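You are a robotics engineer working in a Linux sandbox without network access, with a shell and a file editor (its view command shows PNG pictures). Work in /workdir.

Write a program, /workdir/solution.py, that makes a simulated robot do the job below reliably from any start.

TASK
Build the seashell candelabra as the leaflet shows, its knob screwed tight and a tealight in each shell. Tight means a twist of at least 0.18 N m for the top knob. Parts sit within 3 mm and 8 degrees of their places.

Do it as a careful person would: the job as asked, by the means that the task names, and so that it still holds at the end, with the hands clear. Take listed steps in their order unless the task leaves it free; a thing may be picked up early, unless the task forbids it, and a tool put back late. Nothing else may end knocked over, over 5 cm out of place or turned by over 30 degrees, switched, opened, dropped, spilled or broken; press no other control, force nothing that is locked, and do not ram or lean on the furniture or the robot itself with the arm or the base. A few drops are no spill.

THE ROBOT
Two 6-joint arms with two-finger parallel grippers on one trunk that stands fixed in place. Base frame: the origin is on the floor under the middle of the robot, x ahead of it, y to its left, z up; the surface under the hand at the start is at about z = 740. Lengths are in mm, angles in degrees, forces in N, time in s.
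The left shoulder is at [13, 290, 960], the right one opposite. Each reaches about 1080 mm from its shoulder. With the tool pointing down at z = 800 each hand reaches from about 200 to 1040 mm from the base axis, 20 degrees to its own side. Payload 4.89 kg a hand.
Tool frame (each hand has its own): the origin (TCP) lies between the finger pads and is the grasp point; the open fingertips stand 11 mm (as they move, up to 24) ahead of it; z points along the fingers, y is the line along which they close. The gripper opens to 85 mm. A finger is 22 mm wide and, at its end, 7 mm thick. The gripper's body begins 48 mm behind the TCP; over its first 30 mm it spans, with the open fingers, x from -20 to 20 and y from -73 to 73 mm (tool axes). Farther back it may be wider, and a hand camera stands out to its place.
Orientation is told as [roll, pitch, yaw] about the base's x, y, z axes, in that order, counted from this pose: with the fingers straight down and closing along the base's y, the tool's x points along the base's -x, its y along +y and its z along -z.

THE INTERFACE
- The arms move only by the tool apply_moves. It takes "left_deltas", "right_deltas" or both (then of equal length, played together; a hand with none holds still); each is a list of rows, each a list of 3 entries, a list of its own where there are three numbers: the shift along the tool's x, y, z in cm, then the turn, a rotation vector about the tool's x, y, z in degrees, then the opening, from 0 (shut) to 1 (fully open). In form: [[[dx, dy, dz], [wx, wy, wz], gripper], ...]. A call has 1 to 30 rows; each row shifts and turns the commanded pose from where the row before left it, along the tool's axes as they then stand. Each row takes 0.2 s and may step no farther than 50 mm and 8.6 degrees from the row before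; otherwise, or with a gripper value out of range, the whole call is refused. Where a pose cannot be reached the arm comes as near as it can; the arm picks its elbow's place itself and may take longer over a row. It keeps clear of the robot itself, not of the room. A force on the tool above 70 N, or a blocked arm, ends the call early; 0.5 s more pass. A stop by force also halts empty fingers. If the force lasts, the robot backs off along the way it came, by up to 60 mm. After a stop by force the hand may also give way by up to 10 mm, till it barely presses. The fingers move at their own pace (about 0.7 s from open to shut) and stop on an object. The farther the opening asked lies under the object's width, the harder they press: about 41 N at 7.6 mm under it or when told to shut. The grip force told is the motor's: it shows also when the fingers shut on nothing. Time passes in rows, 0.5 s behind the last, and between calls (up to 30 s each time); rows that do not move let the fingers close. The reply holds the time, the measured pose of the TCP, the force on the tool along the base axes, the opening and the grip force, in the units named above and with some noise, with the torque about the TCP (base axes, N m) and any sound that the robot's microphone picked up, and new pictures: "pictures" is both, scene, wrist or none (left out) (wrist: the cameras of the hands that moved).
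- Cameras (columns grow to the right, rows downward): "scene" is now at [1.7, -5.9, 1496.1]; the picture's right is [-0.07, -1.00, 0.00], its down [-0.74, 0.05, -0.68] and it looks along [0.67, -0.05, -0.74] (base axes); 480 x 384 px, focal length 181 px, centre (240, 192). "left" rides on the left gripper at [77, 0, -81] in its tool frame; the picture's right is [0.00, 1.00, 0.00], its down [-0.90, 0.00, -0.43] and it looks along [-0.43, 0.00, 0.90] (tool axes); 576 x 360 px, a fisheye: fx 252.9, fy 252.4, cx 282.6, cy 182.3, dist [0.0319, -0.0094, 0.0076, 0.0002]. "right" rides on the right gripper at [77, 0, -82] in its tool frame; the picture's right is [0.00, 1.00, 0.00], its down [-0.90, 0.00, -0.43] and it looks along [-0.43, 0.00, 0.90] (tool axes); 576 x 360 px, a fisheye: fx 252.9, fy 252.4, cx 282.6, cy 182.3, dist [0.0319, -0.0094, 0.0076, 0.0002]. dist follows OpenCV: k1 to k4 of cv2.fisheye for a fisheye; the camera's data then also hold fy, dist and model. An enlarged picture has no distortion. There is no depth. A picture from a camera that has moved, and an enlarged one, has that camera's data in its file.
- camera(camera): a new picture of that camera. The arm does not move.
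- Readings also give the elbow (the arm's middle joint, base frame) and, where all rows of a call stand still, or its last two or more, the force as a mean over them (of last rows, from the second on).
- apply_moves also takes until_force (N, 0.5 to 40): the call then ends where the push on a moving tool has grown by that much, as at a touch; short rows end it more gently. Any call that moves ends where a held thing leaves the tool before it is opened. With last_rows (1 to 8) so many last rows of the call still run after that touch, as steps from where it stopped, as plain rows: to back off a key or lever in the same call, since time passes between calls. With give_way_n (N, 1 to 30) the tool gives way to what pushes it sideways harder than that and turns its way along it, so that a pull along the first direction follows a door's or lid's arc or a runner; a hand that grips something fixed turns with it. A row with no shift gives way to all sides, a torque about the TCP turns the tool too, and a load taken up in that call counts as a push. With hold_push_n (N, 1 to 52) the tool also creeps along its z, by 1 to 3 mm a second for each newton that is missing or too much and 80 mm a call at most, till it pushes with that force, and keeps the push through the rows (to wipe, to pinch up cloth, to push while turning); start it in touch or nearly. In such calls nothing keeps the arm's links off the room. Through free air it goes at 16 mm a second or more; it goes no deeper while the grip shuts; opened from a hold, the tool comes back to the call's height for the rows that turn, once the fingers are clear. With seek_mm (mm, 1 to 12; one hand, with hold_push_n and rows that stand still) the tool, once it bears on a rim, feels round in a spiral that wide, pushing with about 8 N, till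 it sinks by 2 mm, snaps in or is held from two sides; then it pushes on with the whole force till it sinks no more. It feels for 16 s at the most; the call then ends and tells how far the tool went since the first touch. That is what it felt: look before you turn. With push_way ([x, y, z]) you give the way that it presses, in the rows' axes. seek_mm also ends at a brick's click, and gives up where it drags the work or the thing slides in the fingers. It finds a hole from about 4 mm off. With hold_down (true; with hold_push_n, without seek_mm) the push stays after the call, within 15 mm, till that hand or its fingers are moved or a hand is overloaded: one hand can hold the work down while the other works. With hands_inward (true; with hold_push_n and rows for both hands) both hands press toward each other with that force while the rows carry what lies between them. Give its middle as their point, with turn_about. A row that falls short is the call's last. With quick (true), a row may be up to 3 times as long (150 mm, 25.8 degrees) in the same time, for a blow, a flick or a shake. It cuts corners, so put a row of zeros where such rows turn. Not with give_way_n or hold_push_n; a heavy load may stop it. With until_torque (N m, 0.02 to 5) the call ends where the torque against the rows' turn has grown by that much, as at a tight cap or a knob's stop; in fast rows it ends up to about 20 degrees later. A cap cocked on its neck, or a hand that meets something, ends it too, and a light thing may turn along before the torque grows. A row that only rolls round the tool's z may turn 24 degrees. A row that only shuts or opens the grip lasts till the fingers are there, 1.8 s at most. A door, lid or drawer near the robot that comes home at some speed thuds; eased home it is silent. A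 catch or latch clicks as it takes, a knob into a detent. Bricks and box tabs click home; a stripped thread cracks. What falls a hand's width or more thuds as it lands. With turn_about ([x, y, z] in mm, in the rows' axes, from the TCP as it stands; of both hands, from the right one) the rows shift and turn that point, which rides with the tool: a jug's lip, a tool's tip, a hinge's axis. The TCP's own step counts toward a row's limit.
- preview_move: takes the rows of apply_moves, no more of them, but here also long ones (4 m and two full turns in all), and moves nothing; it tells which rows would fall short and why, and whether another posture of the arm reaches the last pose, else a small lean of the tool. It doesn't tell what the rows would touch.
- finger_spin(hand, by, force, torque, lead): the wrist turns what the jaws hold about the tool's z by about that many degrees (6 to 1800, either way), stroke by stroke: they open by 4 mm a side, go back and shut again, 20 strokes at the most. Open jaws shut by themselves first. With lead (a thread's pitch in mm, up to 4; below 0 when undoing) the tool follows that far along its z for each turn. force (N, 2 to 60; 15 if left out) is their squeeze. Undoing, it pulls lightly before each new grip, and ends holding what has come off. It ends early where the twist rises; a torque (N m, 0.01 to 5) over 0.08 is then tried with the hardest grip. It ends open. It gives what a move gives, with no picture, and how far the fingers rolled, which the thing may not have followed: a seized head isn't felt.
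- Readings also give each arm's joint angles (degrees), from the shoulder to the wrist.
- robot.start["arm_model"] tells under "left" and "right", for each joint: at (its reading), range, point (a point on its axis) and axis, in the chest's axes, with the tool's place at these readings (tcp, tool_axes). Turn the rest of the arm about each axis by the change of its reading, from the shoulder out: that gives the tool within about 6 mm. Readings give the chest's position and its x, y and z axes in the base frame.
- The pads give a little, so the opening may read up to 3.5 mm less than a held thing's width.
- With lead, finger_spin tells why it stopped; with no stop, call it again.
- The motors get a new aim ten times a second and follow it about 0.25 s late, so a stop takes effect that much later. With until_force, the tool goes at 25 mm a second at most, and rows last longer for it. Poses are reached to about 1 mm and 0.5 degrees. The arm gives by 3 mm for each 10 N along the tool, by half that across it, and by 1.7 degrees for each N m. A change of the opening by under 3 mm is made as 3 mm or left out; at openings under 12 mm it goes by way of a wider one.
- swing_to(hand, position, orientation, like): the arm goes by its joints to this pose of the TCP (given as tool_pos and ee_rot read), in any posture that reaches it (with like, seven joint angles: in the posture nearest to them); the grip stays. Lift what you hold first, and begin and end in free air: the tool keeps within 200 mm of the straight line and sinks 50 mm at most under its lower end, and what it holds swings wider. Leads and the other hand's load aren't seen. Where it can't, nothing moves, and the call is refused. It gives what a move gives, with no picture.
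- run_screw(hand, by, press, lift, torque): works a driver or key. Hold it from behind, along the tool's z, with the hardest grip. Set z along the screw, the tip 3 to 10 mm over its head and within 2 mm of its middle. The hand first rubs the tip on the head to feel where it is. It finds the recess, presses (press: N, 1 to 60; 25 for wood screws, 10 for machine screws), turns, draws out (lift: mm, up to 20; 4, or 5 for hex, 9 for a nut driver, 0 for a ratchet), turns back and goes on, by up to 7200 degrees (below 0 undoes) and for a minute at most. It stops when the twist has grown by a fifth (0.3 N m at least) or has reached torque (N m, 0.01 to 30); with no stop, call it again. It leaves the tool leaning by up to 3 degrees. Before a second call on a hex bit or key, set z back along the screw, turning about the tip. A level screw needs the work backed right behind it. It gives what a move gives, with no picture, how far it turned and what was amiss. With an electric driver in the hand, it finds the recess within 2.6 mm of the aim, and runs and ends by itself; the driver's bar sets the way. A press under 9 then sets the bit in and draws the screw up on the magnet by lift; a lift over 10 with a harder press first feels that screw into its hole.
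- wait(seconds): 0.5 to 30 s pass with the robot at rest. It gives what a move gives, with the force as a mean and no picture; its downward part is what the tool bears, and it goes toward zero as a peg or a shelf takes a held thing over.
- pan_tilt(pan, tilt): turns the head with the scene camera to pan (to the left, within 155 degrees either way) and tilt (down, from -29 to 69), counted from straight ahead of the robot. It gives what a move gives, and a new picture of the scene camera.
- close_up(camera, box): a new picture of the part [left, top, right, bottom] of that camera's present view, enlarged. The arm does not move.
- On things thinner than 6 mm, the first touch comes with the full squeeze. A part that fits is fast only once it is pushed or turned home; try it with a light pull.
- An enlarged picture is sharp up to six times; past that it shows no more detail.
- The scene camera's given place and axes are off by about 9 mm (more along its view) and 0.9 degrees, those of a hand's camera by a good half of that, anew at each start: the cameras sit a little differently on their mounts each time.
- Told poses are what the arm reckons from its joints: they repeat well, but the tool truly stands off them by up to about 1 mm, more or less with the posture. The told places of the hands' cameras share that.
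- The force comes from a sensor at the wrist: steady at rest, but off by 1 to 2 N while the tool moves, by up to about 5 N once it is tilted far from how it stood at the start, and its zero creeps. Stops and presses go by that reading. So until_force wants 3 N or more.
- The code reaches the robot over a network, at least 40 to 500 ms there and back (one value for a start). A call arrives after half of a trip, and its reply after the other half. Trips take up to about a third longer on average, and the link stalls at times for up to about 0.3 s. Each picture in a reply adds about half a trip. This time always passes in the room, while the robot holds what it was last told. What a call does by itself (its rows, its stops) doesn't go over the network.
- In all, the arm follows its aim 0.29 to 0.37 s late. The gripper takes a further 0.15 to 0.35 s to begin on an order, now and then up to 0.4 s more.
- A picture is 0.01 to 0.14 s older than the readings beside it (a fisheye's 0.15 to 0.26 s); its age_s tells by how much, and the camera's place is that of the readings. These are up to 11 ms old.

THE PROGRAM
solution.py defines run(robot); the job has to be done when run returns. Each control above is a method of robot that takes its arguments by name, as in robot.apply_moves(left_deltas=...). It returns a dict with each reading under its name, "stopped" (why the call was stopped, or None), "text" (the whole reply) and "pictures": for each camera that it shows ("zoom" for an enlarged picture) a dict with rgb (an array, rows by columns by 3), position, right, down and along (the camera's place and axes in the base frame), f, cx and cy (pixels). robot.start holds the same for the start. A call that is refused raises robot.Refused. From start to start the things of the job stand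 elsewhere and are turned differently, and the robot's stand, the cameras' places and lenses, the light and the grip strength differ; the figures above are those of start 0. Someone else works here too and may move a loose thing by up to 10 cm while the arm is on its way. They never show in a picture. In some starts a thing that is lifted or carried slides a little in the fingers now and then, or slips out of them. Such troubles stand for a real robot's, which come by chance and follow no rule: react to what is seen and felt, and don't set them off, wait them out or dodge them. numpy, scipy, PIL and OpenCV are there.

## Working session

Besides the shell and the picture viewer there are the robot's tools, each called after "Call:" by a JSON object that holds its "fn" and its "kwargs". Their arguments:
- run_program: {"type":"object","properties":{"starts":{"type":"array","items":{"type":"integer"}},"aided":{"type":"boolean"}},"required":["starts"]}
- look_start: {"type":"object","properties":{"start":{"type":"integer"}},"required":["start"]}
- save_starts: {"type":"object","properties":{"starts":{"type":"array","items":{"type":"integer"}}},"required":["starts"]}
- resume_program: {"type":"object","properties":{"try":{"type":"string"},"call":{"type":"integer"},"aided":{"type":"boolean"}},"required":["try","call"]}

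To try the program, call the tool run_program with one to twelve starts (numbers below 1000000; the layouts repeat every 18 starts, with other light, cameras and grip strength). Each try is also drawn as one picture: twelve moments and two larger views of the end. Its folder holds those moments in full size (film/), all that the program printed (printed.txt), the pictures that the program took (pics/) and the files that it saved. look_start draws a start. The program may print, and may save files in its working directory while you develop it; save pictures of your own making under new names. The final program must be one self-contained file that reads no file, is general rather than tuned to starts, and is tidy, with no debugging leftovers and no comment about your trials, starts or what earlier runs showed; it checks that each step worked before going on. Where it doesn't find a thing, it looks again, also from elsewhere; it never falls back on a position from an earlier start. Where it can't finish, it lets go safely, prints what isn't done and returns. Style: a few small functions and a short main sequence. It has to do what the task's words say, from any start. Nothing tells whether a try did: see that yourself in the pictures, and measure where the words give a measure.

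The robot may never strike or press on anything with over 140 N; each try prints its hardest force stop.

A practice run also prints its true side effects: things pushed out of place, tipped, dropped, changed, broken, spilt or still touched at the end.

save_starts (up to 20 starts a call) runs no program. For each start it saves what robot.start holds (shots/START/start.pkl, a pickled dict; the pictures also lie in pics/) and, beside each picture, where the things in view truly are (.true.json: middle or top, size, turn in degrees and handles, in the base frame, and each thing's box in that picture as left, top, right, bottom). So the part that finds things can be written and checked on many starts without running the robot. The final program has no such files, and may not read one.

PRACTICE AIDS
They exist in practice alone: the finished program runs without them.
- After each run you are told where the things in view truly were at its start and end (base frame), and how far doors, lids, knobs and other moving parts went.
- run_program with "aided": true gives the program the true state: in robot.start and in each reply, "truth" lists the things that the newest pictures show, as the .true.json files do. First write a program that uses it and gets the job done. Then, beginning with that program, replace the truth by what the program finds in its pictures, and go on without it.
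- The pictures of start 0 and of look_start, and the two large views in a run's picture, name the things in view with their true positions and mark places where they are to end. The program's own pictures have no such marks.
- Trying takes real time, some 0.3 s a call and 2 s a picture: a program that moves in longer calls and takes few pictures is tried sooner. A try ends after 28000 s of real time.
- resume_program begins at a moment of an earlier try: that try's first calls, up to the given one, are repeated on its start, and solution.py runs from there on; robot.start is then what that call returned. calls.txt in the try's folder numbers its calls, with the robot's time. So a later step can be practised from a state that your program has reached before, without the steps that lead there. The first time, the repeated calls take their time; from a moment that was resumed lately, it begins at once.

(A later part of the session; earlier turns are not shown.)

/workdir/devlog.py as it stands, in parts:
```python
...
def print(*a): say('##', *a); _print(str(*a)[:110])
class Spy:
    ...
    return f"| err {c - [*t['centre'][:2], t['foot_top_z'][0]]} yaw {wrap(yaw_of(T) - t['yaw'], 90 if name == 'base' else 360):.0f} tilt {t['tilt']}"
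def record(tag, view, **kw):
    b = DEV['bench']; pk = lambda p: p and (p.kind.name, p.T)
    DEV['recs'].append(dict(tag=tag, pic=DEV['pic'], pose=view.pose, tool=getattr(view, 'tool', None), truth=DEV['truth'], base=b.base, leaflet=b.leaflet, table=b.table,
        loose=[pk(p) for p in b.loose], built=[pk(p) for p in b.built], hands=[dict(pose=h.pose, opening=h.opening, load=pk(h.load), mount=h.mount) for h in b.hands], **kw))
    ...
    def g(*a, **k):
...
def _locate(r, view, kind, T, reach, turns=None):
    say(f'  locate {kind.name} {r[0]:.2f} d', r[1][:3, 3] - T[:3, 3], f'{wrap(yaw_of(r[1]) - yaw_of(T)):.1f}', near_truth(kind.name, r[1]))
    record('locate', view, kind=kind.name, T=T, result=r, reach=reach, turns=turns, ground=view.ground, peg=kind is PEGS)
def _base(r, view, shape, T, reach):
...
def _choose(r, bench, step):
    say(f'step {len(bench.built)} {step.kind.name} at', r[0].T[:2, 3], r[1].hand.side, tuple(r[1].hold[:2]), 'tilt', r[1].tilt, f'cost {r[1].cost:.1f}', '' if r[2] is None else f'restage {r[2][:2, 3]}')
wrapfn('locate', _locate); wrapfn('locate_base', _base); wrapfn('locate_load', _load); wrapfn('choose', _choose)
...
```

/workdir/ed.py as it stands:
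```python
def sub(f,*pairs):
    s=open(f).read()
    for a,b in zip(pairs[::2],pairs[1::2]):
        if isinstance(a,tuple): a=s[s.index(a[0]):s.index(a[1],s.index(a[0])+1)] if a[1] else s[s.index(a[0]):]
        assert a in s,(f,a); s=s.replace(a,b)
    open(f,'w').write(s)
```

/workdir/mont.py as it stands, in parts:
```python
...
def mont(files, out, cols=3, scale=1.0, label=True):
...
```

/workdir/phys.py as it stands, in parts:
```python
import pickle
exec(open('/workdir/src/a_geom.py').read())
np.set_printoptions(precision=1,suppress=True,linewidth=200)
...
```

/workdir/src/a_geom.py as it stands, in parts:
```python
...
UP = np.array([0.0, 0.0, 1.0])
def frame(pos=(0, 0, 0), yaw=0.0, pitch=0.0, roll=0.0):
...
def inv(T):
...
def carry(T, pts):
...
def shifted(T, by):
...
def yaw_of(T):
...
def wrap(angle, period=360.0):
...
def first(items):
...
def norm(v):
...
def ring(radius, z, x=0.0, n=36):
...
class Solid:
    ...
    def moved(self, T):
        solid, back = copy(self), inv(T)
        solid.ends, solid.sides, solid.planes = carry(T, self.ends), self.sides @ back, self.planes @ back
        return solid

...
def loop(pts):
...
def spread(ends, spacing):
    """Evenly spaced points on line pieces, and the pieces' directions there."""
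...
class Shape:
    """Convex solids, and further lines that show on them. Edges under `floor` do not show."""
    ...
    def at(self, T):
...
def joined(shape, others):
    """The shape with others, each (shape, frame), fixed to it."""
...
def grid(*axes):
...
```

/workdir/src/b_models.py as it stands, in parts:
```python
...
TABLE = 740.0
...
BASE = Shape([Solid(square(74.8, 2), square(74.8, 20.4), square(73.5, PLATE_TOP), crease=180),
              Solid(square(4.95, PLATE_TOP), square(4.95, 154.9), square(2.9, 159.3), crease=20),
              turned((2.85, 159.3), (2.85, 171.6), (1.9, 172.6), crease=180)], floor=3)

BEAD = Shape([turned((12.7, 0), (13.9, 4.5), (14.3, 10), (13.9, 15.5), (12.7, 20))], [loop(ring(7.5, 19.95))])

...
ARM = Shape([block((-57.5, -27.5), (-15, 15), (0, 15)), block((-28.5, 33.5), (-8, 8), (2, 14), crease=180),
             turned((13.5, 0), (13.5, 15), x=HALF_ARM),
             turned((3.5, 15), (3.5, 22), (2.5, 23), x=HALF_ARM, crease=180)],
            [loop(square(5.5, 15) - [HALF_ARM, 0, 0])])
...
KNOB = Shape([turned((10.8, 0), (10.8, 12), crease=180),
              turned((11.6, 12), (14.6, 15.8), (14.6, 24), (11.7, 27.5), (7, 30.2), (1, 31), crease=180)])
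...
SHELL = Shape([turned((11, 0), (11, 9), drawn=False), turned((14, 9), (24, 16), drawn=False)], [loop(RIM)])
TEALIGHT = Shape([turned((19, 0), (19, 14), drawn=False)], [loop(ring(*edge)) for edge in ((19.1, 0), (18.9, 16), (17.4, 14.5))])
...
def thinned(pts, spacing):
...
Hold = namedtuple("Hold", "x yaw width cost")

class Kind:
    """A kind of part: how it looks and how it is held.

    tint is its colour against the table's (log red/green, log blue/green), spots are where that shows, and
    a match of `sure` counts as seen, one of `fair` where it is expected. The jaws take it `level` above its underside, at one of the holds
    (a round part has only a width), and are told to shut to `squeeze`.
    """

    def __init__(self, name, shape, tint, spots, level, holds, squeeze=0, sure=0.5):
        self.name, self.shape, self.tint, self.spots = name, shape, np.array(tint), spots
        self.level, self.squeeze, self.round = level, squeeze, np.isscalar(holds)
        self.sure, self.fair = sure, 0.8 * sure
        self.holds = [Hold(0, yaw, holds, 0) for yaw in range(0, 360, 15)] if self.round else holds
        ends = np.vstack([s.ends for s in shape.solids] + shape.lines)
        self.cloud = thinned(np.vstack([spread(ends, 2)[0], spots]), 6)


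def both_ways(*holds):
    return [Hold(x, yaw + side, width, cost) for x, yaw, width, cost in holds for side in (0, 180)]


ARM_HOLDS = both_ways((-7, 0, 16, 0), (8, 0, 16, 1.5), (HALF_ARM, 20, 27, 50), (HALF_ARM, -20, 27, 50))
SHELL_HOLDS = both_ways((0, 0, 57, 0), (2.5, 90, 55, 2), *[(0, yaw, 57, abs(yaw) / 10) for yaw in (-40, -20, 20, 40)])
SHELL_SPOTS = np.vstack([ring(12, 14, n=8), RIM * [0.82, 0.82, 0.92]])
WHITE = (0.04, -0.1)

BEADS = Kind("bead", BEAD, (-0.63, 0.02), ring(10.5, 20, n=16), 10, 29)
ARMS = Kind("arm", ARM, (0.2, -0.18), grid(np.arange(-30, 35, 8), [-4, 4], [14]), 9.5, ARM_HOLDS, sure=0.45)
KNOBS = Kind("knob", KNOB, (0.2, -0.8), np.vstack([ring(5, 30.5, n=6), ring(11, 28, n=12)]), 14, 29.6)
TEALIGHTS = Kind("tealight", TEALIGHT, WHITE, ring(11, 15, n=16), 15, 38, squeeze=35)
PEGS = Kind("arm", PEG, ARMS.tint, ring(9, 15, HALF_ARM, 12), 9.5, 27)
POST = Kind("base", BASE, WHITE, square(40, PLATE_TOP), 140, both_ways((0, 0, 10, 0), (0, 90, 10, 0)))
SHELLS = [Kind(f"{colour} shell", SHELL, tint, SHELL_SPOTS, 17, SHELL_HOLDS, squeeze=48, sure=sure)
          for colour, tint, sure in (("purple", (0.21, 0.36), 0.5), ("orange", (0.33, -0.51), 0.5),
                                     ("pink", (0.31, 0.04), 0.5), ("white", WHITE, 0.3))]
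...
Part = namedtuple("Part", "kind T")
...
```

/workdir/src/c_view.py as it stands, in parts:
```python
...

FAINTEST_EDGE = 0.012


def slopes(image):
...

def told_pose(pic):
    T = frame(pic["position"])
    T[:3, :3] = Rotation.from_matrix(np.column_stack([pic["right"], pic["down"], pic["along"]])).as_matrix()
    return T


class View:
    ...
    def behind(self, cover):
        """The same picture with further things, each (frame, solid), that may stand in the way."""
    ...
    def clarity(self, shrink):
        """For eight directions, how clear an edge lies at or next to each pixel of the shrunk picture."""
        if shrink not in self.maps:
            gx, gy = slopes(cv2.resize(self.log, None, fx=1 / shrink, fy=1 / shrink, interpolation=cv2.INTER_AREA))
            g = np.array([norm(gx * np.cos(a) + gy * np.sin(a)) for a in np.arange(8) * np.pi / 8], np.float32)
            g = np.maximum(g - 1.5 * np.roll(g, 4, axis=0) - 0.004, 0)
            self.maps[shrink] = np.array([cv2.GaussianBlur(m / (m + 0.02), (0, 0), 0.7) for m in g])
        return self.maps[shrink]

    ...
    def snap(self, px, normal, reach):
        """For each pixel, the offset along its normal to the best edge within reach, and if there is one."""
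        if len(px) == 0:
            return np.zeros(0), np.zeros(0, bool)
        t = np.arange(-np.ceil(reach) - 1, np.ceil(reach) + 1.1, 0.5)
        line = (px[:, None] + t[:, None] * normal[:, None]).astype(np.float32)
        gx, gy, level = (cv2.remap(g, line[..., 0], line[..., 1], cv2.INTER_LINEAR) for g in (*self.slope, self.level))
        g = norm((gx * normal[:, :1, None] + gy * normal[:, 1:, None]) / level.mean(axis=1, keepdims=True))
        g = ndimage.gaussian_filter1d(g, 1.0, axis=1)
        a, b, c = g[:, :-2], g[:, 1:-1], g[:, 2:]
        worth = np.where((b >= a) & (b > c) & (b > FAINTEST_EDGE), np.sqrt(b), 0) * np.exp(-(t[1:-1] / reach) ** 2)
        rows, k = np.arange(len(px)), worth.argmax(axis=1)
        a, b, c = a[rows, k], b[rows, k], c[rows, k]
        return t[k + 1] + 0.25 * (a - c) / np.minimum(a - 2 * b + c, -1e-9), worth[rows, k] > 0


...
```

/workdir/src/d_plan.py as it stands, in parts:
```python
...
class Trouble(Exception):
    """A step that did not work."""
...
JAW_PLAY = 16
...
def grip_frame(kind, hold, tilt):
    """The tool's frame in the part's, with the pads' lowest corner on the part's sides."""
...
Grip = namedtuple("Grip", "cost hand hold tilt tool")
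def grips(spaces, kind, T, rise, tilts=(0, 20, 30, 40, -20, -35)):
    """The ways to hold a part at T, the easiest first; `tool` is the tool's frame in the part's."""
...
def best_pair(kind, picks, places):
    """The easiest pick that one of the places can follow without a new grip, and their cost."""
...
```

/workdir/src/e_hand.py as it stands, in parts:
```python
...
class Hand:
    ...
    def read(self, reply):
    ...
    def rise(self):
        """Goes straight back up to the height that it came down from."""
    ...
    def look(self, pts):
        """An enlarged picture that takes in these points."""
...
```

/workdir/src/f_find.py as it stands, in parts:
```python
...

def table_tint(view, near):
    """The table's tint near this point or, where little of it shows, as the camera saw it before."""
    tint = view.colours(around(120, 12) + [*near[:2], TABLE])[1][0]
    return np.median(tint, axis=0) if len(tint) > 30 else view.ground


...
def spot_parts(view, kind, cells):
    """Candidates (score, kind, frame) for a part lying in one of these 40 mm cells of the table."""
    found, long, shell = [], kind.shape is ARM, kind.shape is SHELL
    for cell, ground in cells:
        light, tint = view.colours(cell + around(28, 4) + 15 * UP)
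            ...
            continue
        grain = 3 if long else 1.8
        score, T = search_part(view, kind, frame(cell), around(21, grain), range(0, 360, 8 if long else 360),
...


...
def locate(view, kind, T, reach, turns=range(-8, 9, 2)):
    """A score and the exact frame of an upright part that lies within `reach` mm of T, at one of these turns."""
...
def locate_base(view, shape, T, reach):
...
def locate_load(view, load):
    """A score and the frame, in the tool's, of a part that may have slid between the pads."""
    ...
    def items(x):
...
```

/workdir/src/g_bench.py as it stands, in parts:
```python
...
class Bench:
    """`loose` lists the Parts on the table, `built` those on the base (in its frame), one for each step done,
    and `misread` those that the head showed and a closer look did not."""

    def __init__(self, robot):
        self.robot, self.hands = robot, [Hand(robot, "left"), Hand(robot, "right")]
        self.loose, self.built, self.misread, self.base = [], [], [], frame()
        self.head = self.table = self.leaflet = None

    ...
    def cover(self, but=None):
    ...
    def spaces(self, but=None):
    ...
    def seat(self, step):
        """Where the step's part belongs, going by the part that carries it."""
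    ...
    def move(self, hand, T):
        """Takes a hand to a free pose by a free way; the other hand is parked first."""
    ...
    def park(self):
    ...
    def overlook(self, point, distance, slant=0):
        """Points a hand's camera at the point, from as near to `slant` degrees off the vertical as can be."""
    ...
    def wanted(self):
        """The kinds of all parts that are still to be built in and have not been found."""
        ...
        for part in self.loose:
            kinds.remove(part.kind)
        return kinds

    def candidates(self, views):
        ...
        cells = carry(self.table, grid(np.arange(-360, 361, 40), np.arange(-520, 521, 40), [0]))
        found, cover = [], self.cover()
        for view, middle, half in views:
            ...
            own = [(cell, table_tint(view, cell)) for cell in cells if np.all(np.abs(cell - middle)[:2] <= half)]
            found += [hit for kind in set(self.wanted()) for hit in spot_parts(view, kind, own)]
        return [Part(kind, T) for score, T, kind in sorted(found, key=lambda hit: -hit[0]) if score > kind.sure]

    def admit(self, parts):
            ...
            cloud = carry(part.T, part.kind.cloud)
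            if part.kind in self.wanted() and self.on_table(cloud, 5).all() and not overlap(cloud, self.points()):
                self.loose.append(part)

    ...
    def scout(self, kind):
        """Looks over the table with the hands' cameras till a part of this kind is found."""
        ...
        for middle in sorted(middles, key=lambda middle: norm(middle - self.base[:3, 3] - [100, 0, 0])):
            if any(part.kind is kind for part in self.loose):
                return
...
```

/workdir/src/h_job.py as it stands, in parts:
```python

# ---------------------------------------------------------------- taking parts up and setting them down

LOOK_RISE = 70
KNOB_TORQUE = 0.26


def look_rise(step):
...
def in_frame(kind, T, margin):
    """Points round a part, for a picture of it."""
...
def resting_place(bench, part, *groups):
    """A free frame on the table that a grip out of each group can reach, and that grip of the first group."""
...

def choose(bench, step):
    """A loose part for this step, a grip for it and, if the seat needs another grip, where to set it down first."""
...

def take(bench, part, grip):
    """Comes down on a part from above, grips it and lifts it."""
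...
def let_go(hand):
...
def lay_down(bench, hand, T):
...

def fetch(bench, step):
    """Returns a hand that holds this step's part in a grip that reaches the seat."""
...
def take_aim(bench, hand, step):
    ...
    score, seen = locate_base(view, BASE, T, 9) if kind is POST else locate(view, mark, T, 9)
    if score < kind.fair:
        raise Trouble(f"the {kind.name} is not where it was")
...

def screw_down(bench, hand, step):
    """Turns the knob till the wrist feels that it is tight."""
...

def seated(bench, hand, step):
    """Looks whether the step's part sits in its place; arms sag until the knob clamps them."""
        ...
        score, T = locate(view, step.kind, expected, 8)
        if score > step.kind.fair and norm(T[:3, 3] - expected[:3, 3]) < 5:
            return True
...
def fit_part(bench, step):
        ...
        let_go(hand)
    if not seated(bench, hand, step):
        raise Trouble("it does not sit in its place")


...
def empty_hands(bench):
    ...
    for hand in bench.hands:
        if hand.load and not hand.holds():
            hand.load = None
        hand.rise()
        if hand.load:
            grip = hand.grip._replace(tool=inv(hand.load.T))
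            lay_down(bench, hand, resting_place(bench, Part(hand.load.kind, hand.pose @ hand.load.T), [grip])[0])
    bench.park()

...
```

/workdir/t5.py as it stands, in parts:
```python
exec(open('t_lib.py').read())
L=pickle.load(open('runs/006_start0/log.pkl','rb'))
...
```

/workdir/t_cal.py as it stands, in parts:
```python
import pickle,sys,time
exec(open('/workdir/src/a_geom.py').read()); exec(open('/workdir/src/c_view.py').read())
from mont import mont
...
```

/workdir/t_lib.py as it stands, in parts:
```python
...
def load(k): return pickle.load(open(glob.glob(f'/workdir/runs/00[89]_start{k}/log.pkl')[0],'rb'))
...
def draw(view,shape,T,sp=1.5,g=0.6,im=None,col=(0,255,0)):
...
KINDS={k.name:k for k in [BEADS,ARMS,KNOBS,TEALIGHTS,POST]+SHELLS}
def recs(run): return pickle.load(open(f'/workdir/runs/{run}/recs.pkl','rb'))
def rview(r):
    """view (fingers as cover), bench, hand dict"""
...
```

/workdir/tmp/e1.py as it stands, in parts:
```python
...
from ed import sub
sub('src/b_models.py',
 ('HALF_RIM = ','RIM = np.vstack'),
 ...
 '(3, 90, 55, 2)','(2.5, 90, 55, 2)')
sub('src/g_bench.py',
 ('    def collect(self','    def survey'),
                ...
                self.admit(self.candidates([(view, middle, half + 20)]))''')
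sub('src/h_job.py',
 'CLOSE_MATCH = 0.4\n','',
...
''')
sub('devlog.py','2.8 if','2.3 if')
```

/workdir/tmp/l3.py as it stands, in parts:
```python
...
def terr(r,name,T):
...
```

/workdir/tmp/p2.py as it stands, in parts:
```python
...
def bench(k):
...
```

View /workdir/tmp/a.png

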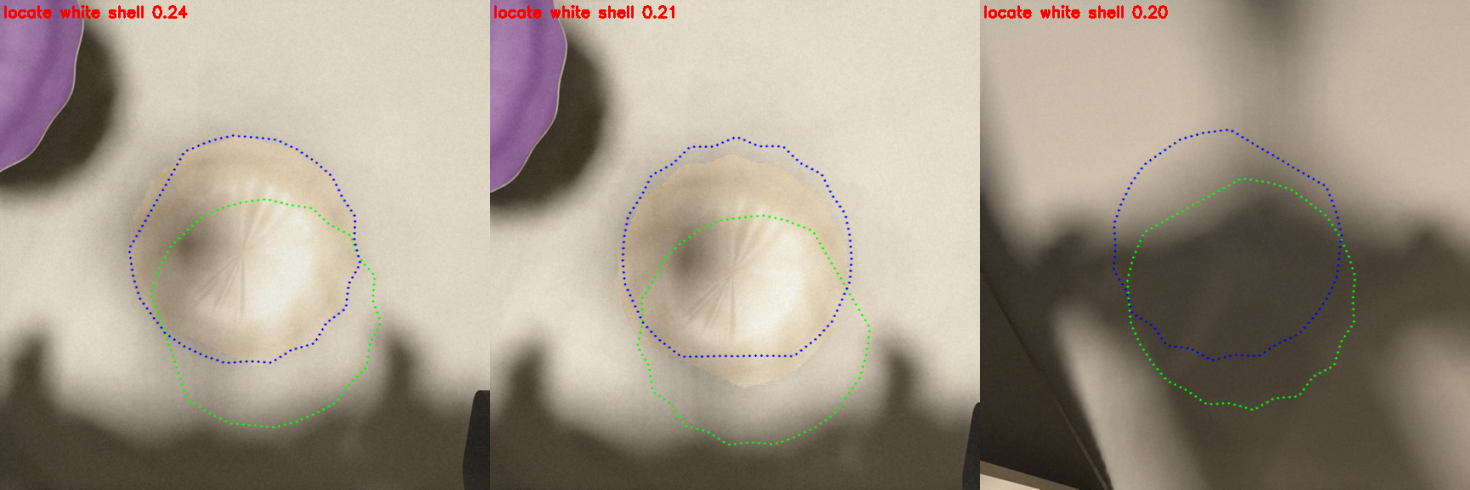

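```bash
cd /workdir && cat > tmp/w1.py <<'E'
import sys; sys.path.insert(0,'/workdir')
from t_lib import *
L=[]
for d in sorted(glob.glob('runs/01[789]_start*')):
    R=recs(d[5:])
    for i,r in enumerate(R):
        if r.get('kind','').endswith('shell') and r['reach']==12:
            ts=[t for t in r['truth'] if 'shell' in t['name']]
            t=min(ts,key=lambda t:norm(np.array(t['centre'])-r['T'][:3,3])) if ts else None
            ok=t and norm(np.array(t['centre'][:2])-r['T'][:2,3])<15
            Tt=ok and frame([*t['centre'][:2],TABLE],t['yaw'])@frame([-2.3,0,0])
            r['true']=Tt if ok else None; r['name']=f'{d[6:8]}.{d[14:]}:{i}'; r['truth']=None; L.append(r)
pickle.dump(L,open('tmp/shell_looks.pkl','wb')); print(len(L))
W=[r for r in L if r['kind']=='white shell' and r['true'] is not None and len(r['turns'])>50]
W.sort(key=lambda r:r['result'][0]); ims=[]
for r in W[:12]:
    v,b,h=rview(r); g=cv2.GaussianBlur(v.log,(0,0),1.5); c=g[...,2]-g[...,0]; c=c-np.median(c)
    im=np.clip(128+c*1000,0,255).astype(np.uint8); im=cv2.cvtColor(im,cv2.COLOR_GRAY2BGR); cv2.putText(im,f"{r['name']} {r['result'][0]:.2f}",(4,30),0,1,(0,0,255),2); ims.append(im)
mont(ims,'tmp/a.png',4,.6)
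E
python3 tmp/w1.py
```

```text
233
```

View /workdir/tmp/a.png

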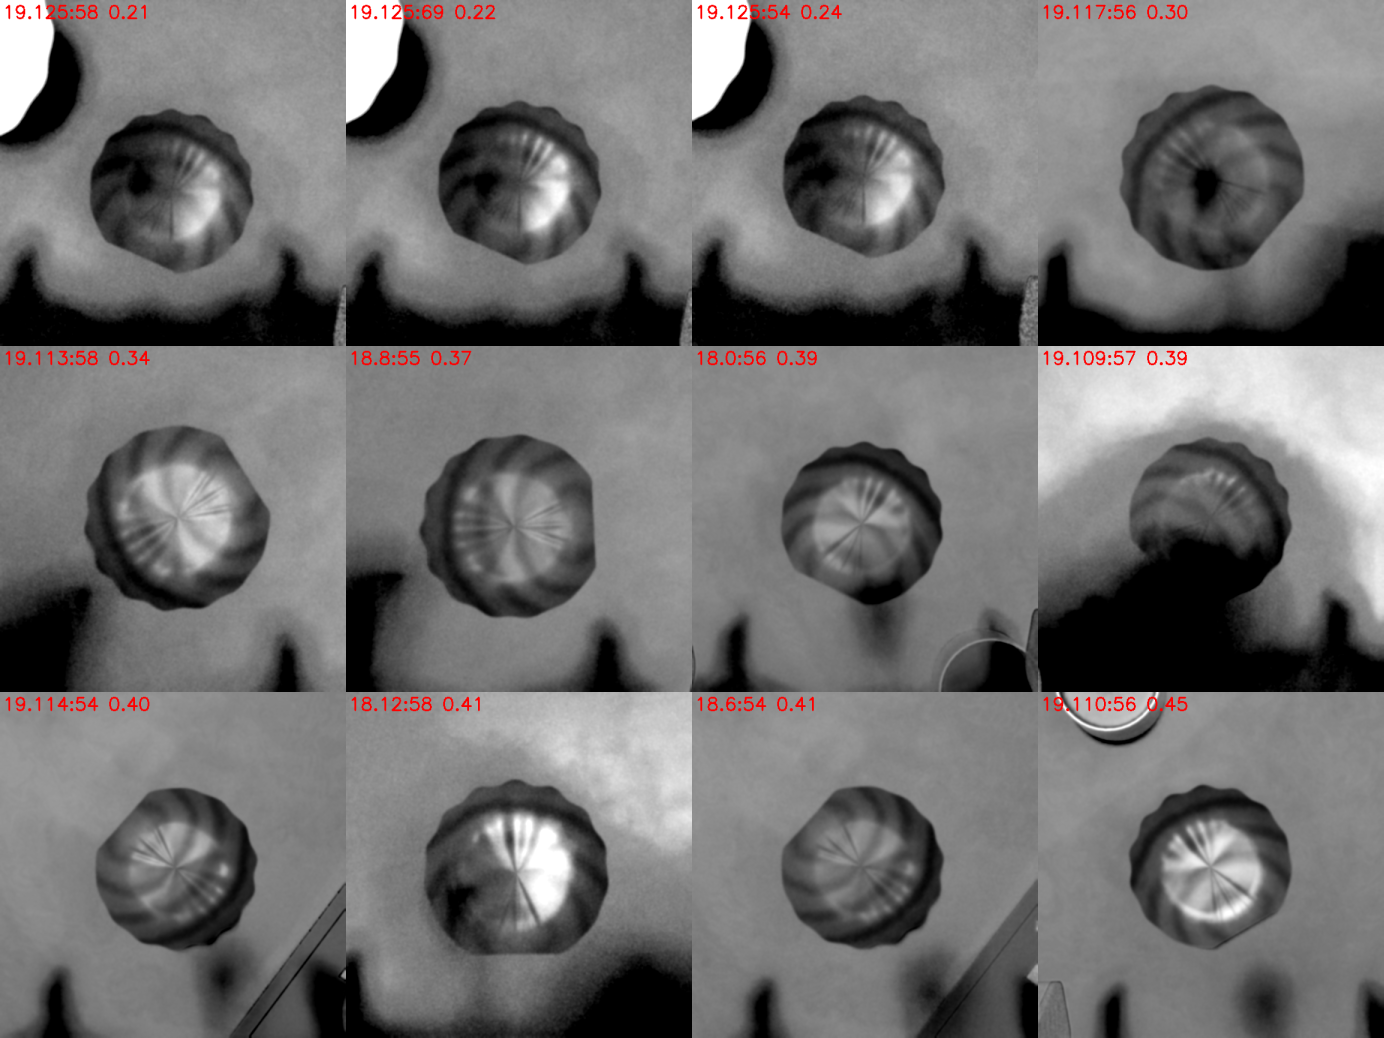

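```bash
cd /workdir && cat > tmp/e2.py <<'E'
import sys; sys.path.insert(0,'/workdir')
from ed import sub
sub('src/c_view.py',
 'def told_pose',
'''def strength(change):
    """How strong a change of (log) colour is; hue counts more than brightness, as it has less grain and shade."""
    return norm(change + HUE_GAIN * (change - change.mean(axis=-1, keepdims=True)))


def told_pose''',
 'FAINTEST_EDGE = 0.012\n','FAINTEST_EDGE = 0.012\nHUE_GAIN = 4\n',
 'g = np.array([norm(gx','g = np.array([strength(gx',
 'g = norm((gx * normal','g = strength((gx * normal')
E
python3 tmp/e2.py; cat > tmp/w2.py <<'E'
import sys; sys.path.insert(0,'/workdir')
import t_lib
from t_lib import *
L=pickle.load(open('tmp/shell_looks.pkl','rb'))
W=[r for r in L if r['kind']=='white shell' and len(r['turns'])>50]
W.sort(key=lambda r:(r['true'] is None,r['result'][0])); W=W[:10]+[r for r in W if r['true'] is None][:5]
for k in map(float,sys.argv[1:]):
    t_lib.HUE_GAIN=k; o=[]
    for r in W:
        v,b,h=rview(r); v=v.behind(b.cover(r['T'])); s,T=locate(v,KINDS[r['kind']],r['T'],12,r['turns'])
        o.append(f"{s:.2f}"+(f"/{norm(T[:3,3]-r['true'][:3,3]):.1f}/{wrap(yaw_of(T)-yaw_of(r['true'])):.0f}" if r['true'] is not None else ''))
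    print(k,' '.join(o),flush=True)
E
(python3 tmp/w2.py 2 6 & python3 tmp/w2.py 4 9; wait)
```

```text
4.0 0.62/0.8/-0 0.61/0.6/-0 0.63/0.6/-0 0.66/0.3/-1 0.64/0.5/0 0.68/0.7/-0 0.68/0.4/-0 0.65/0.7/-0 0.65/0.8/0 0.62/0.5/-0 0.03 0.15 0.15 0.15 0.20
2.0 0.49/0.8/-0 0.47/0.6/-0 0.49/0.6/-0 0.54/0.3/-1 0.53/0.5/0 0.58/0.7/-0 0.58/0.4/-0 0.56/0.7/-0 0.56/0.8/0 0.53/0.6/-0 0.03 0.15 0.15 0.15 0.19
9.0 0.75/0.8/-0 0.75/0.6/-0 0.76/0.6/-0 0.79/0.3/-1 0.76/0.5/0 0.80/0.7/-0 0.79/0.4/-0 0.75/0.7/-0 0.77/0.8/-0 0.73/0.6/-0 0.04 0.16 0.14 0.15 0.18
6.0 0.69/0.8/-0 0.68/0.6/-0 0.70/0.6/-0 0.73/0.3/-1 0.70/0.5/0 0.74/0.7/-0 0.74/0.4/-0 0.70/0.7/-0 0.71/0.8/-0 0.68/0.6/-0 0.03 0.15 0.15 0.15 0.17
```

```bash
cd /workdir && cat > tmp/w3.py <<'E'
import sys; sys.path.insert(0,'/workdir')
import t_lib,collections
from t_lib import *
from l3 import terr
t_lib.HUE_GAIN=float(sys.argv[1]); S=collections.defaultdict(list)
for d in sorted(glob.glob('runs/019_start*')):
    for i,r in enumerate(recs(d[5:])):
        if r['tool'] is None or r.get('reach')==8 or len(r.get('turns') if r.get('turns') is not None else [])>50: continue
        v,b,h=rview(r)
        if r['tag']=='load':
            s,T=locate_load(v.behind(b.cover()),h['load']); name=h['load'].kind.name; T=v.tool@T; key='load '+name.split()[-1]
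        else:
            c=b.cover(b.base if r['tag']=='base' else r['T'])
            if h['load']: c+=h['load'].kind.shape.at(v.tool@h['load'].T)
            if r['tag']=='base': s,T=locate_base(v.behind(c),BASE,r['T'],9); name=key='base'
            else:
                name=r['kind']; s,T=locate(v.behind(c),PEGS if r['peg'] else KINDS[name],r['T'],r['reach'],*[r['turns']]*(r['turns'] is not None)); key=name.split()[-1]+' aim'*(r['reach']==9)
        e=terr(r,name,T)[0]
        if name=='arm': e=e-0.75*T[:3,0]
        if r['result'][0]>0.3: S[key].append((s,norm(e)))
for k,v in sorted(S.items()):
    v=np.array(v); print(sys.argv[1],f'{k:14s} n {len(v)} score min {v[:,0].min():.2f} med {np.median(v[:,0]):.2f} err rms {np.sqrt(np.nanmean(v[:,1]**2)):.2f} max {np.nanmax(v[:,1]):.1f}')
E
export OMP_NUM_THREADS=1; (python3 tmp/w3.py 0 >tmp/o0 2>&1 & python3 tmp/w3.py 4 >tmp/o4 2>&1; wait); paste -d'\n' <(grep -v -i warn tmp/o0) <(grep -v -i warn tmp/o4); cat tmp/s4.py
```

```text
  v=np.array(v); print(sys.argv[1],f'{k:14s} n {len(v)} score min {v[:,0].min():.2f} med {np.median(v[:,0]):.2f} err rms {np.sqrt(np.nanmean(v[:,1]**2)):.2f} max {np.nanmax(v[:,1]):.1f}')
  v=np.array(v); print(sys.argv[1],f'{k:14s} n {len(v)} score min {v[:,0].min():.2f} med {np.median(v[:,0]):.2f} err rms {np.sqrt(np.nanmean(v[:,1]**2)):.2f} max {np.nanmax(v[:,1]):.1f}')
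  v=np.array(v); print(sys.argv[1],f'{k:14s} n {len(v)} score min {v[:,0].min():.2f} med {np.median(v[:,0]):.2f} err rms {np.sqrt(np.nanmean(v[:,1]**2)):.2f} max {np.nanmax(v[:,1]):.1f}')
  v=np.array(v); print(sys.argv[1],f'{k:14s} n {len(v)} score min {v[:,0].min():.2f} med {np.median(v[:,0]):.2f} err rms {np.sqrt(np.nanmean(v[:,1]**2)):.2f} max {np.nanmax(v[:,1]):.1f}')
0 arm            n 51 score min 0.62 med 0.70 err rms 0.64 max 1.5
4 arm            n 51 score min 0.69 med 0.78 err rms 0.63 max 1.5
0 arm aim        n 46 score min 0.54 med 0.66 err rms 0.77 max 1.4
4 arm aim        n 46 score min 0.63 med 0.75 err rms 0.83 max 1.8
0 base           n 108 score min 0.48 med 0.77 err rms 0.96 max 2.3
4 base           n 108 score min 0.50 med 0.79 err rms 0.96 max 2.3
0 bead           n 51 score min 0.61 med 0.74 err rms 0.83 max 1.9
4 bead           n 51 score min 0.73 med 0.84 err rms 0.92 max 1.9
0 knob           n 15 score min 0.73 med 0.78 err rms nan max nan
4 knob           n 15 score min 0.87 med 0.91 err rms nan max nan
0 load arm       n 48 score min 0.61 med 0.71 err rms 1.34 max 3.2
4 load arm       n 48 score min 0.68 med 0.77 err rms 1.33 max 3.2
0 load bead      n 48 score min 0.43 med 0.59 err rms 1.36 max 6.9
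4 load bead      n 48 score min 0.54 med 0.66 err rms 0.94 max 2.3
0 load knob      n 12 score min 0.66 med 0.71 err rms nan max nan
4 load knob      n 12 score min 0.71 med 0.75 err rms nan max nan
0 load shell     n 46 score min 0.66 med 0.73 err rms 1.62 max 4.3
4 load shell     n 46 score min 0.66 med 0.83 err rms 1.62 max 4.4
0 load tealight  n 40 score min 0.49 med 0.60 err rms 0.76 max 1.4
4 load tealight  n 40 score min 0.52 med 0.66 err rms 0.76 max 1.4
0 shell          n 46 score min 0.47 med 0.75 err rms 0.77 max 1.6
4 shell          n 46 score min 0.59 med 0.88 err rms 0.75 max 1.6
0 shell aim      n 40 score min 0.65 med 0.78 err rms 0.74 max 2.0
4 shell aim      n 40 score min 0.76 med 0.86 err rms 0.73 max 1.5
0 tealight       n 40 score min 0.52 med 0.68 err rms 0.83 max 1.4
4 tealight       n 40 score min 0.61 med 0.75 err rms 0.83 max 1.4
import sys; sys.path.insert(0,'/workdir')
from t_lib import *
Hd=pickle.load(open('tmp/heads.pkl','rb'))
for k in map(int,sys.argv[1:]):
    L=load(k); T,F,B,_=pickle.load(open(f'tmp/survey{k}.pkl','rb')); C=told_pose(L['scene'])@nudge(Hd[k]); t0=time.time()
    b=Bench.__new__(Bench); b.table,b.leaflet,b.base,b.loose,b.built=T,F,B,[],[]
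    vs=[View(L[f'tile{i}{j}'],C).behind(b.cover()) for i in (0,1) for j in range(3)]
    cells=carry(T,grid(np.arange(-360,361,40),np.arange(-520,521,40),[0]))
    margin=np.array([np.minimum(u.project(cells),u.size-u.project(cells)).min(axis=1) for u in vs]); found=[]
    for i,u in enumerate(vs):
        mine=[(c,table_tint(u,c)) for c in cells[(margin.argmax(0)==i)&(margin[i]>0)]]
        for kind in (BEADS,KNOBS,TEALIGHTS,SHELLS[3]): found+=spot_parts(u,kind,mine)
    out={}; keep=[]
    for s,P,kind in sorted(found,key=lambda r:-r[0]):
        c=carry(P,kind.cloud)
        if b.on_table(c,5).all() and not overlap(c,b.points()):
            t=min(L['truth'],key=lambda t:norm(np.array(t['centre'][:2])-P[:2,3])); d=norm(np.array(t['centre'][:2])-P[:2,3])
            ok=d<8 and kind.name.split()[-1] in t['name'] or kind is KNOBS and d>25
            if ok or d>30: b.loose.append(Part(kind,P))
            if ok or s>.3: out.setdefault(kind.name[:4],[]).append(f'{s:.2f}'+('' if ok else '!'+t['name'][:3]*int(d<30)))
    print(k,' | '.join(n+' '+' '.join(v[:6]) for n,v in sorted(out.items())),flush=True)
```

```bash
cd /workdir && sed -i 's/for kind in (BEADS,KNOBS,TEALIGHTS,SHELLS\[3\])/for kind in (BEADS,KNOBS,TEALIGHTS,ARMS,*SHELLS)/; s/if ok or s>.3:/if ok or s>.3 and d>25 or s>.45:/' tmp/s4.py; export OMP_NUM_THREADS=1; (python3 tmp/s4.py 0 1 2 3 4 5 6 7 8 >tmp/o0 2>&1 & python3 tmp/s4.py 9 10 11 12 13 14 15 16 17 >tmp/o4 2>&1; wait); cat tmp/o0 tmp/o4 | sed 's/0\././g' | cut -c1-260
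```

```text
0 arm .76 .75 .74 .73 .37! | bead .91 .91 .91 .90 | knob .78 | oran .90 | pink .84 | purp .87 | teal .79 .69 .68 .64 .37! | whit .54 .39!
1 arm .77 .74 .72 .72 | bead .93 .91 .91 .89 | knob .85 | oran .88 .34! | pink .88 | purp .90 | teal .83! .81 .79 .75 .34! | whit .57
2 arm .79 .77 .74 .74 .38! | bead .92 .92 .90 .89 | knob .85 | oran .94 | pink .87 | purp .90 | teal .82! .79 .79 .78 | whit .62 .36!
3 arm .79 .77 .73 .72 .42! .32! | bead .93 .92 .90 .90 | knob .78 | oran .88 | pink .88 | purp .89 | teal .82! .80 .79 .77 | whit .67 .37! .36!
4 arm .75 .73 .72 .72 | bead .92 .92 .90 .90 | knob .81 | oran .92 | pink .87 | purp .85 | teal .82 .80 .78 .78! .36! .31! | whit .67 .37! .36!
5 arm .76 .73 .72 .71 .40! .32! | bead .92 .92 .91 .89 | knob .79 | oran .89 | pink .88 | purp .86 | teal .82 .82 .81! .79 .38! | whit .68
6 arm .76 .75 .72 .71 | bead .93 .92 .92 .88 | knob .74 | oran .93 | pink .88 | purp .88 | teal .83 .81 .80! .80 .31! | whit .72 .41! .38!
7 arm .76 .74 .74 .74 .34! | bead .92 .92 .90 .89 | knob .85 | oran .92 | pink .89 | purp .89 | teal .81! .79 .78 .76 | whit .63 .36!
8 arm .76 .75 .72 .69 | bead .92 .91 .90 .90 | knob .84 | oran .91 | pink .87 | purp .91 | teal .82 .81! .80 .80 | whit .66 .39! .39! .32!
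9 arm .78 .75 .75 .75 .37! | bead .92 .92 .90 .89 | knob .77 | oran .93 | pink .87 | purp .87 | teal .73! .67 .61 .58 | whit .51 .38! .37! .33!
10 arm .77 .75 .73 .71 .37! .31! | bead .90 .90 .89 .88 | knob .79 | oran .92 | pink .88 | purp .88 | teal .80 .79 .78 .74 | whit .68 .39! .37! .34!
11 arm .77 .76 .75 .74 .37! .34! | bead .93 .91 .91 .90 | knob .77 | oran .91 | pink .88 | purp .88 | teal .84! .82 .81 .80 .33! .31! | whit .66 .36!
12 arm .74 .74 .73 .70 .40! .30! | bead .92 .92 .91 .89 | knob .82 | oran .93 | pink .87 | purp .87 | teal .82 .82! .81 .79 | whit .64 .38!
13 arm .76 .76 .75 .73 .37! | bead .92 .91 .91 .90 | knob .79 | oran .91 | pink .82 | purp .86 | teal .82! .81 .81 .78 .34! .33! | whit .69 .41! .34!
14 arm .75 .74 .74 .69 .39! .33! | bead .93 .93 .91 .91 | knob .78 | oran .93 | pink .85 | purp .89 | teal .81 .79! .78 .76 .33! | whit .64
15 arm .76 .76 .73 .73 .36! | bead .92 .91 .91 .91 | knob .75 | oran .92 | pink .87 | purp .87 | teal .82! .81 .78 .77 .30! | whit .67 .38!
16 arm .73 .73 .73 .72 .34! | bead .91 .90 .90 .89 | knob .86 | oran .92 | pink .85 | purp .90 | teal .80 .80 .79 .78 | whit .69 .38! .33!
17 arm .77 .75 .73 .70 .40! .34! | bead .92 .91 .90 .90 | knob .77 | oran .91 | pink .82 | purp .91 | teal .79 .78 .76 .73! | whit .61 .37!
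```

```bash
cd /workdir && cat > tmp/e3.py <<'E'
import sys; sys.path.insert(0,'/workdir')
from ed import sub
sub('src/a_geom.py',
 '''        solid.ends, solid.sides, solid.planes = carry(T, self.ends), self.sides @ back, self.planes @ back
''','''        solid.middle, solid.ends = carry(T, self.middle), carry(T, self.ends)
        solid.sides, solid.planes = self.sides @ back, self.planes @ back
''')
sub('src/b_models.py',
 ('class Kind:','def both_ways'),
'''class Kind:
    """A kind of part: how it looks and how it is held.

    tint is its colour against the table's (log red/green, log blue/green) and spots are where that shows.
    The jaws take it `level` above its underside, at one of the holds (a round part has only a width),
    and are told to shut to `squeeze`.
    """

    def __init__(self, name, shape, tint, spots, level, holds, squeeze=0):
        self.name, self.shape, self.tint, self.spots = name, shape, np.array(tint), spots
        self.level, self.squeeze, self.round = level, squeeze, np.isscalar(holds)
        self.holds = [Hold(0, yaw, holds, 0) for yaw in range(0, 360, 15)] if self.round else holds
        ends = np.vstack([s.ends for s in shape.solids] + shape.lines)
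        self.cloud = thinned(np.vstack([spread(ends, 2)[0], spots]), 6)
        self.upright, self.falls, self.lie = self, [], frame()

    def may_fall(self, waist, *levels):
        """Adds kinds for a round part on its side and on its head, each a quarter turn from the one `righted`."""
        width = self.holds[0].width
        for level, pitch, holds in zip(levels, (-90, -180), ([Hold(0, 0, width, 0), Hold(0, 180, width, 1)], width)):
            lie = frame(pitch=pitch) @ frame(-waist * UP)
            lie = shifted(lie, -carry(lie, self.cloud)[:, 2].min() * UP)
            fall = Kind(self.name, joined(Shape([]), [(self.shape, lie)]), self.tint, carry(lie, self.spots),
                        level, holds, self.squeeze)
            fall.upright, fall.lie, fall.righted = self, lie, ([self] + self.falls)[-1]
            self.falls.append(fall)
        return self


''',
 ('BEADS = Kind','PEGS = '),
'''BEADS = Kind("bead", BEAD, (-0.63, 0.02), ring(10.5, 20, n=16), 10, 29).may_fall(15, 11)
ARMS = Kind("arm", ARM, (0.2, -0.18), grid(np.arange(-30, 35, 8), [-4, 4], [14]), 9.5, ARM_HOLDS)
KNOBS = Kind("knob", KNOB, (0.2, -0.8), np.vstack([ring(5, 30.5, n=6), ring(11, 28, n=12)]), 14, 29.6).may_fall(20, 12, 11)
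TEALIGHTS = Kind("tealight", TEALIGHT, WHITE, ring(11, 15, n=16), 15, 38, squeeze=35).may_fall(15, 16, 11)
''',
 ('SHELLS = [Kind','\n\n# ------'),
'''SHELLS = [Kind(f"{colour} shell", SHELL, tint, SHELL_SPOTS, 17, SHELL_HOLDS, squeeze=48) for colour, tint in
          (("purple", (0.21, 0.36)), ("orange", (0.33, -0.51)), ("pink", (0.31, 0.04)), ("white", WHITE))]
''',
 '[loop(ring(7.5, 19.95))]','[loop(ring(7.5, z)) for z in (0.05, 19.95)]')
sub('src/f_find.py',
 'def table_tint','''FAIR_MATCH = 0.44


def table_tint''',
 '''    found, long, shell = [], kind.shape is ARM, kind.shape is SHELL
''','''    found, shell = [], kind in SHELLS
    long = not (kind.round or shell)
''',
 '"""Candidates (score, kind, frame)','"""Candidates (score, frame, kind)',
 'grain = 3 if long else 1.8','grain = 3 if kind is ARMS else 1.8')
sub('src/g_bench.py',
 '''    and `misread` those that the head showed and a closer look did not."""''',
 '''    `misread` those that the head showed and a closer look did not, and `dropped` the kinds that have had a fall."""''',
 'self.loose, self.built, self.misread, self.base = [], [], [], frame()',
 'self.loose, self.built, self.misread, self.dropped, self.base = [], [], [], [], frame()',
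 'kinds.remove(part.kind)\n        return kinds\n','''kinds.remove(part.kind.upright)
        return kinds

    def ways_up(self, kind):
        return [kind.upright] + kind.upright.falls * (kind.upright in self.dropped)
''',
 'for kind in set(self.wanted()) for hit in spot_parts(view, kind, own)]','for kind in kinds for hit in spot_parts(view, kind, own)]',
 'found, cover = [], self.cover()','found, cover, kinds = [], self.cover(), {way for kind in self.wanted() for way in self.ways_up(kind)}',
 'if score > kind.sure]','if score > FAIR_MATCH]',
 'if part.kind in self.wanted() and','if part.kind.upright in self.wanted() and',
 'if any(part.kind is kind for part in self.loose)','if any(part.kind.upright is kind for part in self.loose)')
sub('src/h_job.py',
 'KNOB_TORQUE = 0.26\n','KNOB_TORQUE = 0.26\nTURNING_TILT = 40\n',
 ('def choose','def take('),
'''def turning_grips(bench, kind):
    """The grips from which the wrist can give a fallen part a quarter turn toward upright."""
    return [Grip(0, hand, hold, TURNING_TILT, grip_frame(kind, hold, TURNING_TILT))
            for hand in bench.hands for hold in kind.holds[:1]]


def choose(bench, step):
    """A loose part for this step, a grip for it and, if what follows needs another grip, where to set it down first."""
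    seats = grips(bench.spaces(), step.kind, bench.seat(step), look_rise(step), *[(0,)] * (step.kind is KNOBS))
    seats, options = [grip for grip in seats if grip.hold.cost < 50], []
    for part in bench.loose:
        if part.kind.upright is step.kind:
            picks = grips(bench.spaces(part.T), part.kind, part.T, LOOK_RISE)
            places = seats if part.kind is step.kind else turning_grips(bench, part.kind)
            options += [(*best_pair(part.kind, picks, places), part, picks, places)] * bool(picks and places)
    if not options:
        raise Trouble(f"no {step.kind.name} can be reached" if seats else "its seat is out of reach")
    _, grip, part, picks, places = min(options, key=first)
    if grip:
        return part, grip, None
    return (part, *resting_place(bench, part, picks, places)[::-1])


def examine(bench, hand, part, turns):
    """Has a close look at a loose part; returns it as it truly lies."""
    view = hand.look(in_frame(part.kind, part.T, 18)).behind(bench.cover(part.T))
    score, T, kind = max(((*locate(view, kind, part.T, 12, turns if kind is part.kind else range(0, 360, 8)), kind)
                          for kind in bench.ways_up(part.kind)), key=first)
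    if score < FAIR_MATCH:
        bench.misread.append(part)
        raise Trouble("it does not lie where it was seen")
    seen = Part(kind, T)
    bench.loose = [seen if other is part else other for other in bench.loose]
    return seen


def find_hinge(bench, shell):
    """A shell's rim fits at every rib when seen aslant, so the way it points is told from above."""
    hand = bench.overlook(carry(shell.T, 15 * UP), 180)
    if hand is None:
        bench.misread.append(shell)
        raise Trouble("it lies out of reach")
    examine(bench, hand, shell, range(0, 360, 4))


def approach(bench, step):
    """Brings a hand over a part for this step, and measures where it lies. Returns as `choose` does."""
    bench.scout(step.kind)
    for _ in range(4):
        for part in bench.loose:
            if part.kind is step.kind and part.kind in SHELLS:
                find_hinge(bench, part)
        part, grip, spot = choose(bench, step)
        grip.hand.asked = grip.hold.width + JAW_PLAY
        bench.move(grip.hand, shifted(part.T @ grip.tool, LOOK_RISE * UP))
        ways = [0] if part.kind in SHELLS else [0, 180]
        seen = examine(bench, grip.hand, part, grid(ways, range(-10, 11, 2)).sum(axis=1))
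        if seen.kind is part.kind and norm((seen.T - part.T)[:3, 3]) < 7 and abs(yaw_of(inv(part.T) @ seen.T)) < 8:
            return seen, grip, spot
    raise Trouble("it looks different each time")


''',
 ('def fetch','# -------'),
'''def put_away(bench, hand):
    grip = hand.grip._replace(tool=inv(hand.load.T))
    lay_down(bench, hand, resting_place(bench, Part(hand.load.kind, hand.pose @ hand.load.T), [grip])[0])


def fetch(bench, step):
    """Returns a hand that holds this step's part upright, in a grip that reaches the seat."""
    for _ in range(7):
        part, grip, spot = approach(bench, step)
        hand, kind = grip.hand, part.kind
        take(bench, part, grip)
        if spot is not None:
            lay_down(bench, hand, spot)
        elif kind is step.kind:
            return hand
        else:
            hand.load = Part(kind.righted, hand.load.T @ frame(yaw=grip.hold.yaw) @ kind.lie @ inv(kind.righted.lie))
            put_away(bench, hand)
    raise Trouble("no grip suits both the part and its seat")


''',
 'if score < kind.fair:','if score < FAIR_MATCH:','score > step.kind.fair','score > FAIR_MATCH',
 ('def screw_down','def seated(bench'),
'''def screw_down(bench, hand):
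    """Turns the knob till the wrist feels that it is tight; a cocked one would bind within the first turns."""
    rolled, tight = 0, False
    while not tight and rolled < 6000:
        reply = bench.robot.finger_spin(hand=hand.side, by=1800, force=15, torque=KNOB_TORQUE, lead=1)
        tight = "torque asked for" in str(hand.read(reply))
        rolled += max(reply["fingers rolled"], 200)
    let_go(hand)
    if not tight or rolled < 1400:
        raise Trouble("it did not come tight on its seat")


''',
 'screw_down(bench, hand, step)','screw_down(bench, hand)',
 '''    if not seated(bench, hand, step):
        raise''','''    if not seated(bench, hand, step):
        bench.dropped.append(step.kind)
        raise''',
 ('        if hand.load and not hand.holds():','    bench.park()'),
'''        if hand.load and not hand.holds():
            bench.dropped.append(hand.load.kind.upright)
            hand.load = None
        hand.rise()
        if hand.load:
            put_away(bench, hand)
''')
sub('devlog.py',"pk = lambda p: p and (p.kind.name, p.T)","pk = lambda p: p and (kname(p.kind), p.T)",
 "def record(","def kname(k): return k.name if k.upright is k else f'{k.name}{k.upright.falls.index(k) + 1}'\ndef record(",
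 "locate {kind.name} {r[0]","locate {kname(kind)} {r[0]","kind=kind.name, T=T","kind=kname(kind), T=T",
 "{step.kind.name} at'","{kname(r[0].kind)} at'")
sub('t_lib.py',"def recs(run)","KINDS.update({f'{k.name}{i+1}':f for k in list(KINDS.values()) for i,f in enumerate(k.falls)})\ndef recs(run)")
E
python3 tmp/e3.py && cat > tmp/f1.py <<'E'
import sys; sys.path.insert(0,'/workdir')
from t_lib import *
R=recs('018_start5'); ims=[]
for i in (43,57,71,85,87,37):
    r=R[i]; v,b,h=rview(r); v=v.behind(b.cover(r['T'])); t0=time.time()
    res=[(*locate(v,k,r['T'],12,range(0,360,8)),k) for k in [KNOBS]+KNOBS.falls]
    print(i,[round(x[0],2) for x in res],round(time.time()-t0,1)); s,T,k=max(res,key=first); ims.append(draw(v,k.shape,T))
mont(ims,'tmp/a.png',3,.7)
E
python3 tmp/r.py 018_start5 | tr ' ' '\n' | grep kno | tr '\n' ' '; python3 tmp/f1.py
```

```text
38:locate/kno/0.78 39:locate/kno/0.70 41:locate/kno/0.80 43:locate/kno/0.63 57:locate/kno/0.64 71:locate/kno/0.63 85:locate/kno/0.63 87:locate/kno/0.50 43 [np.float64(0.71), np.float64(0.52), np.float64(0.37)] 0.4
57 [np.float64(0.75), np.float64(0.56), np.float64(0.77)] 0.4
71 [np.float64(0.74), np.float64(0.52), np.float64(0.76)] 0.4
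85 [np.float64(0.75), np.float64(0.52), np.float64(0.77)] 0.3
87 [np.float64(0.55), np.float64(0.56), np.float64(0.42)] 0.3
37 [np.float64(0.15), np.float64(0.27), np.float64(0.14)] 0.5
```

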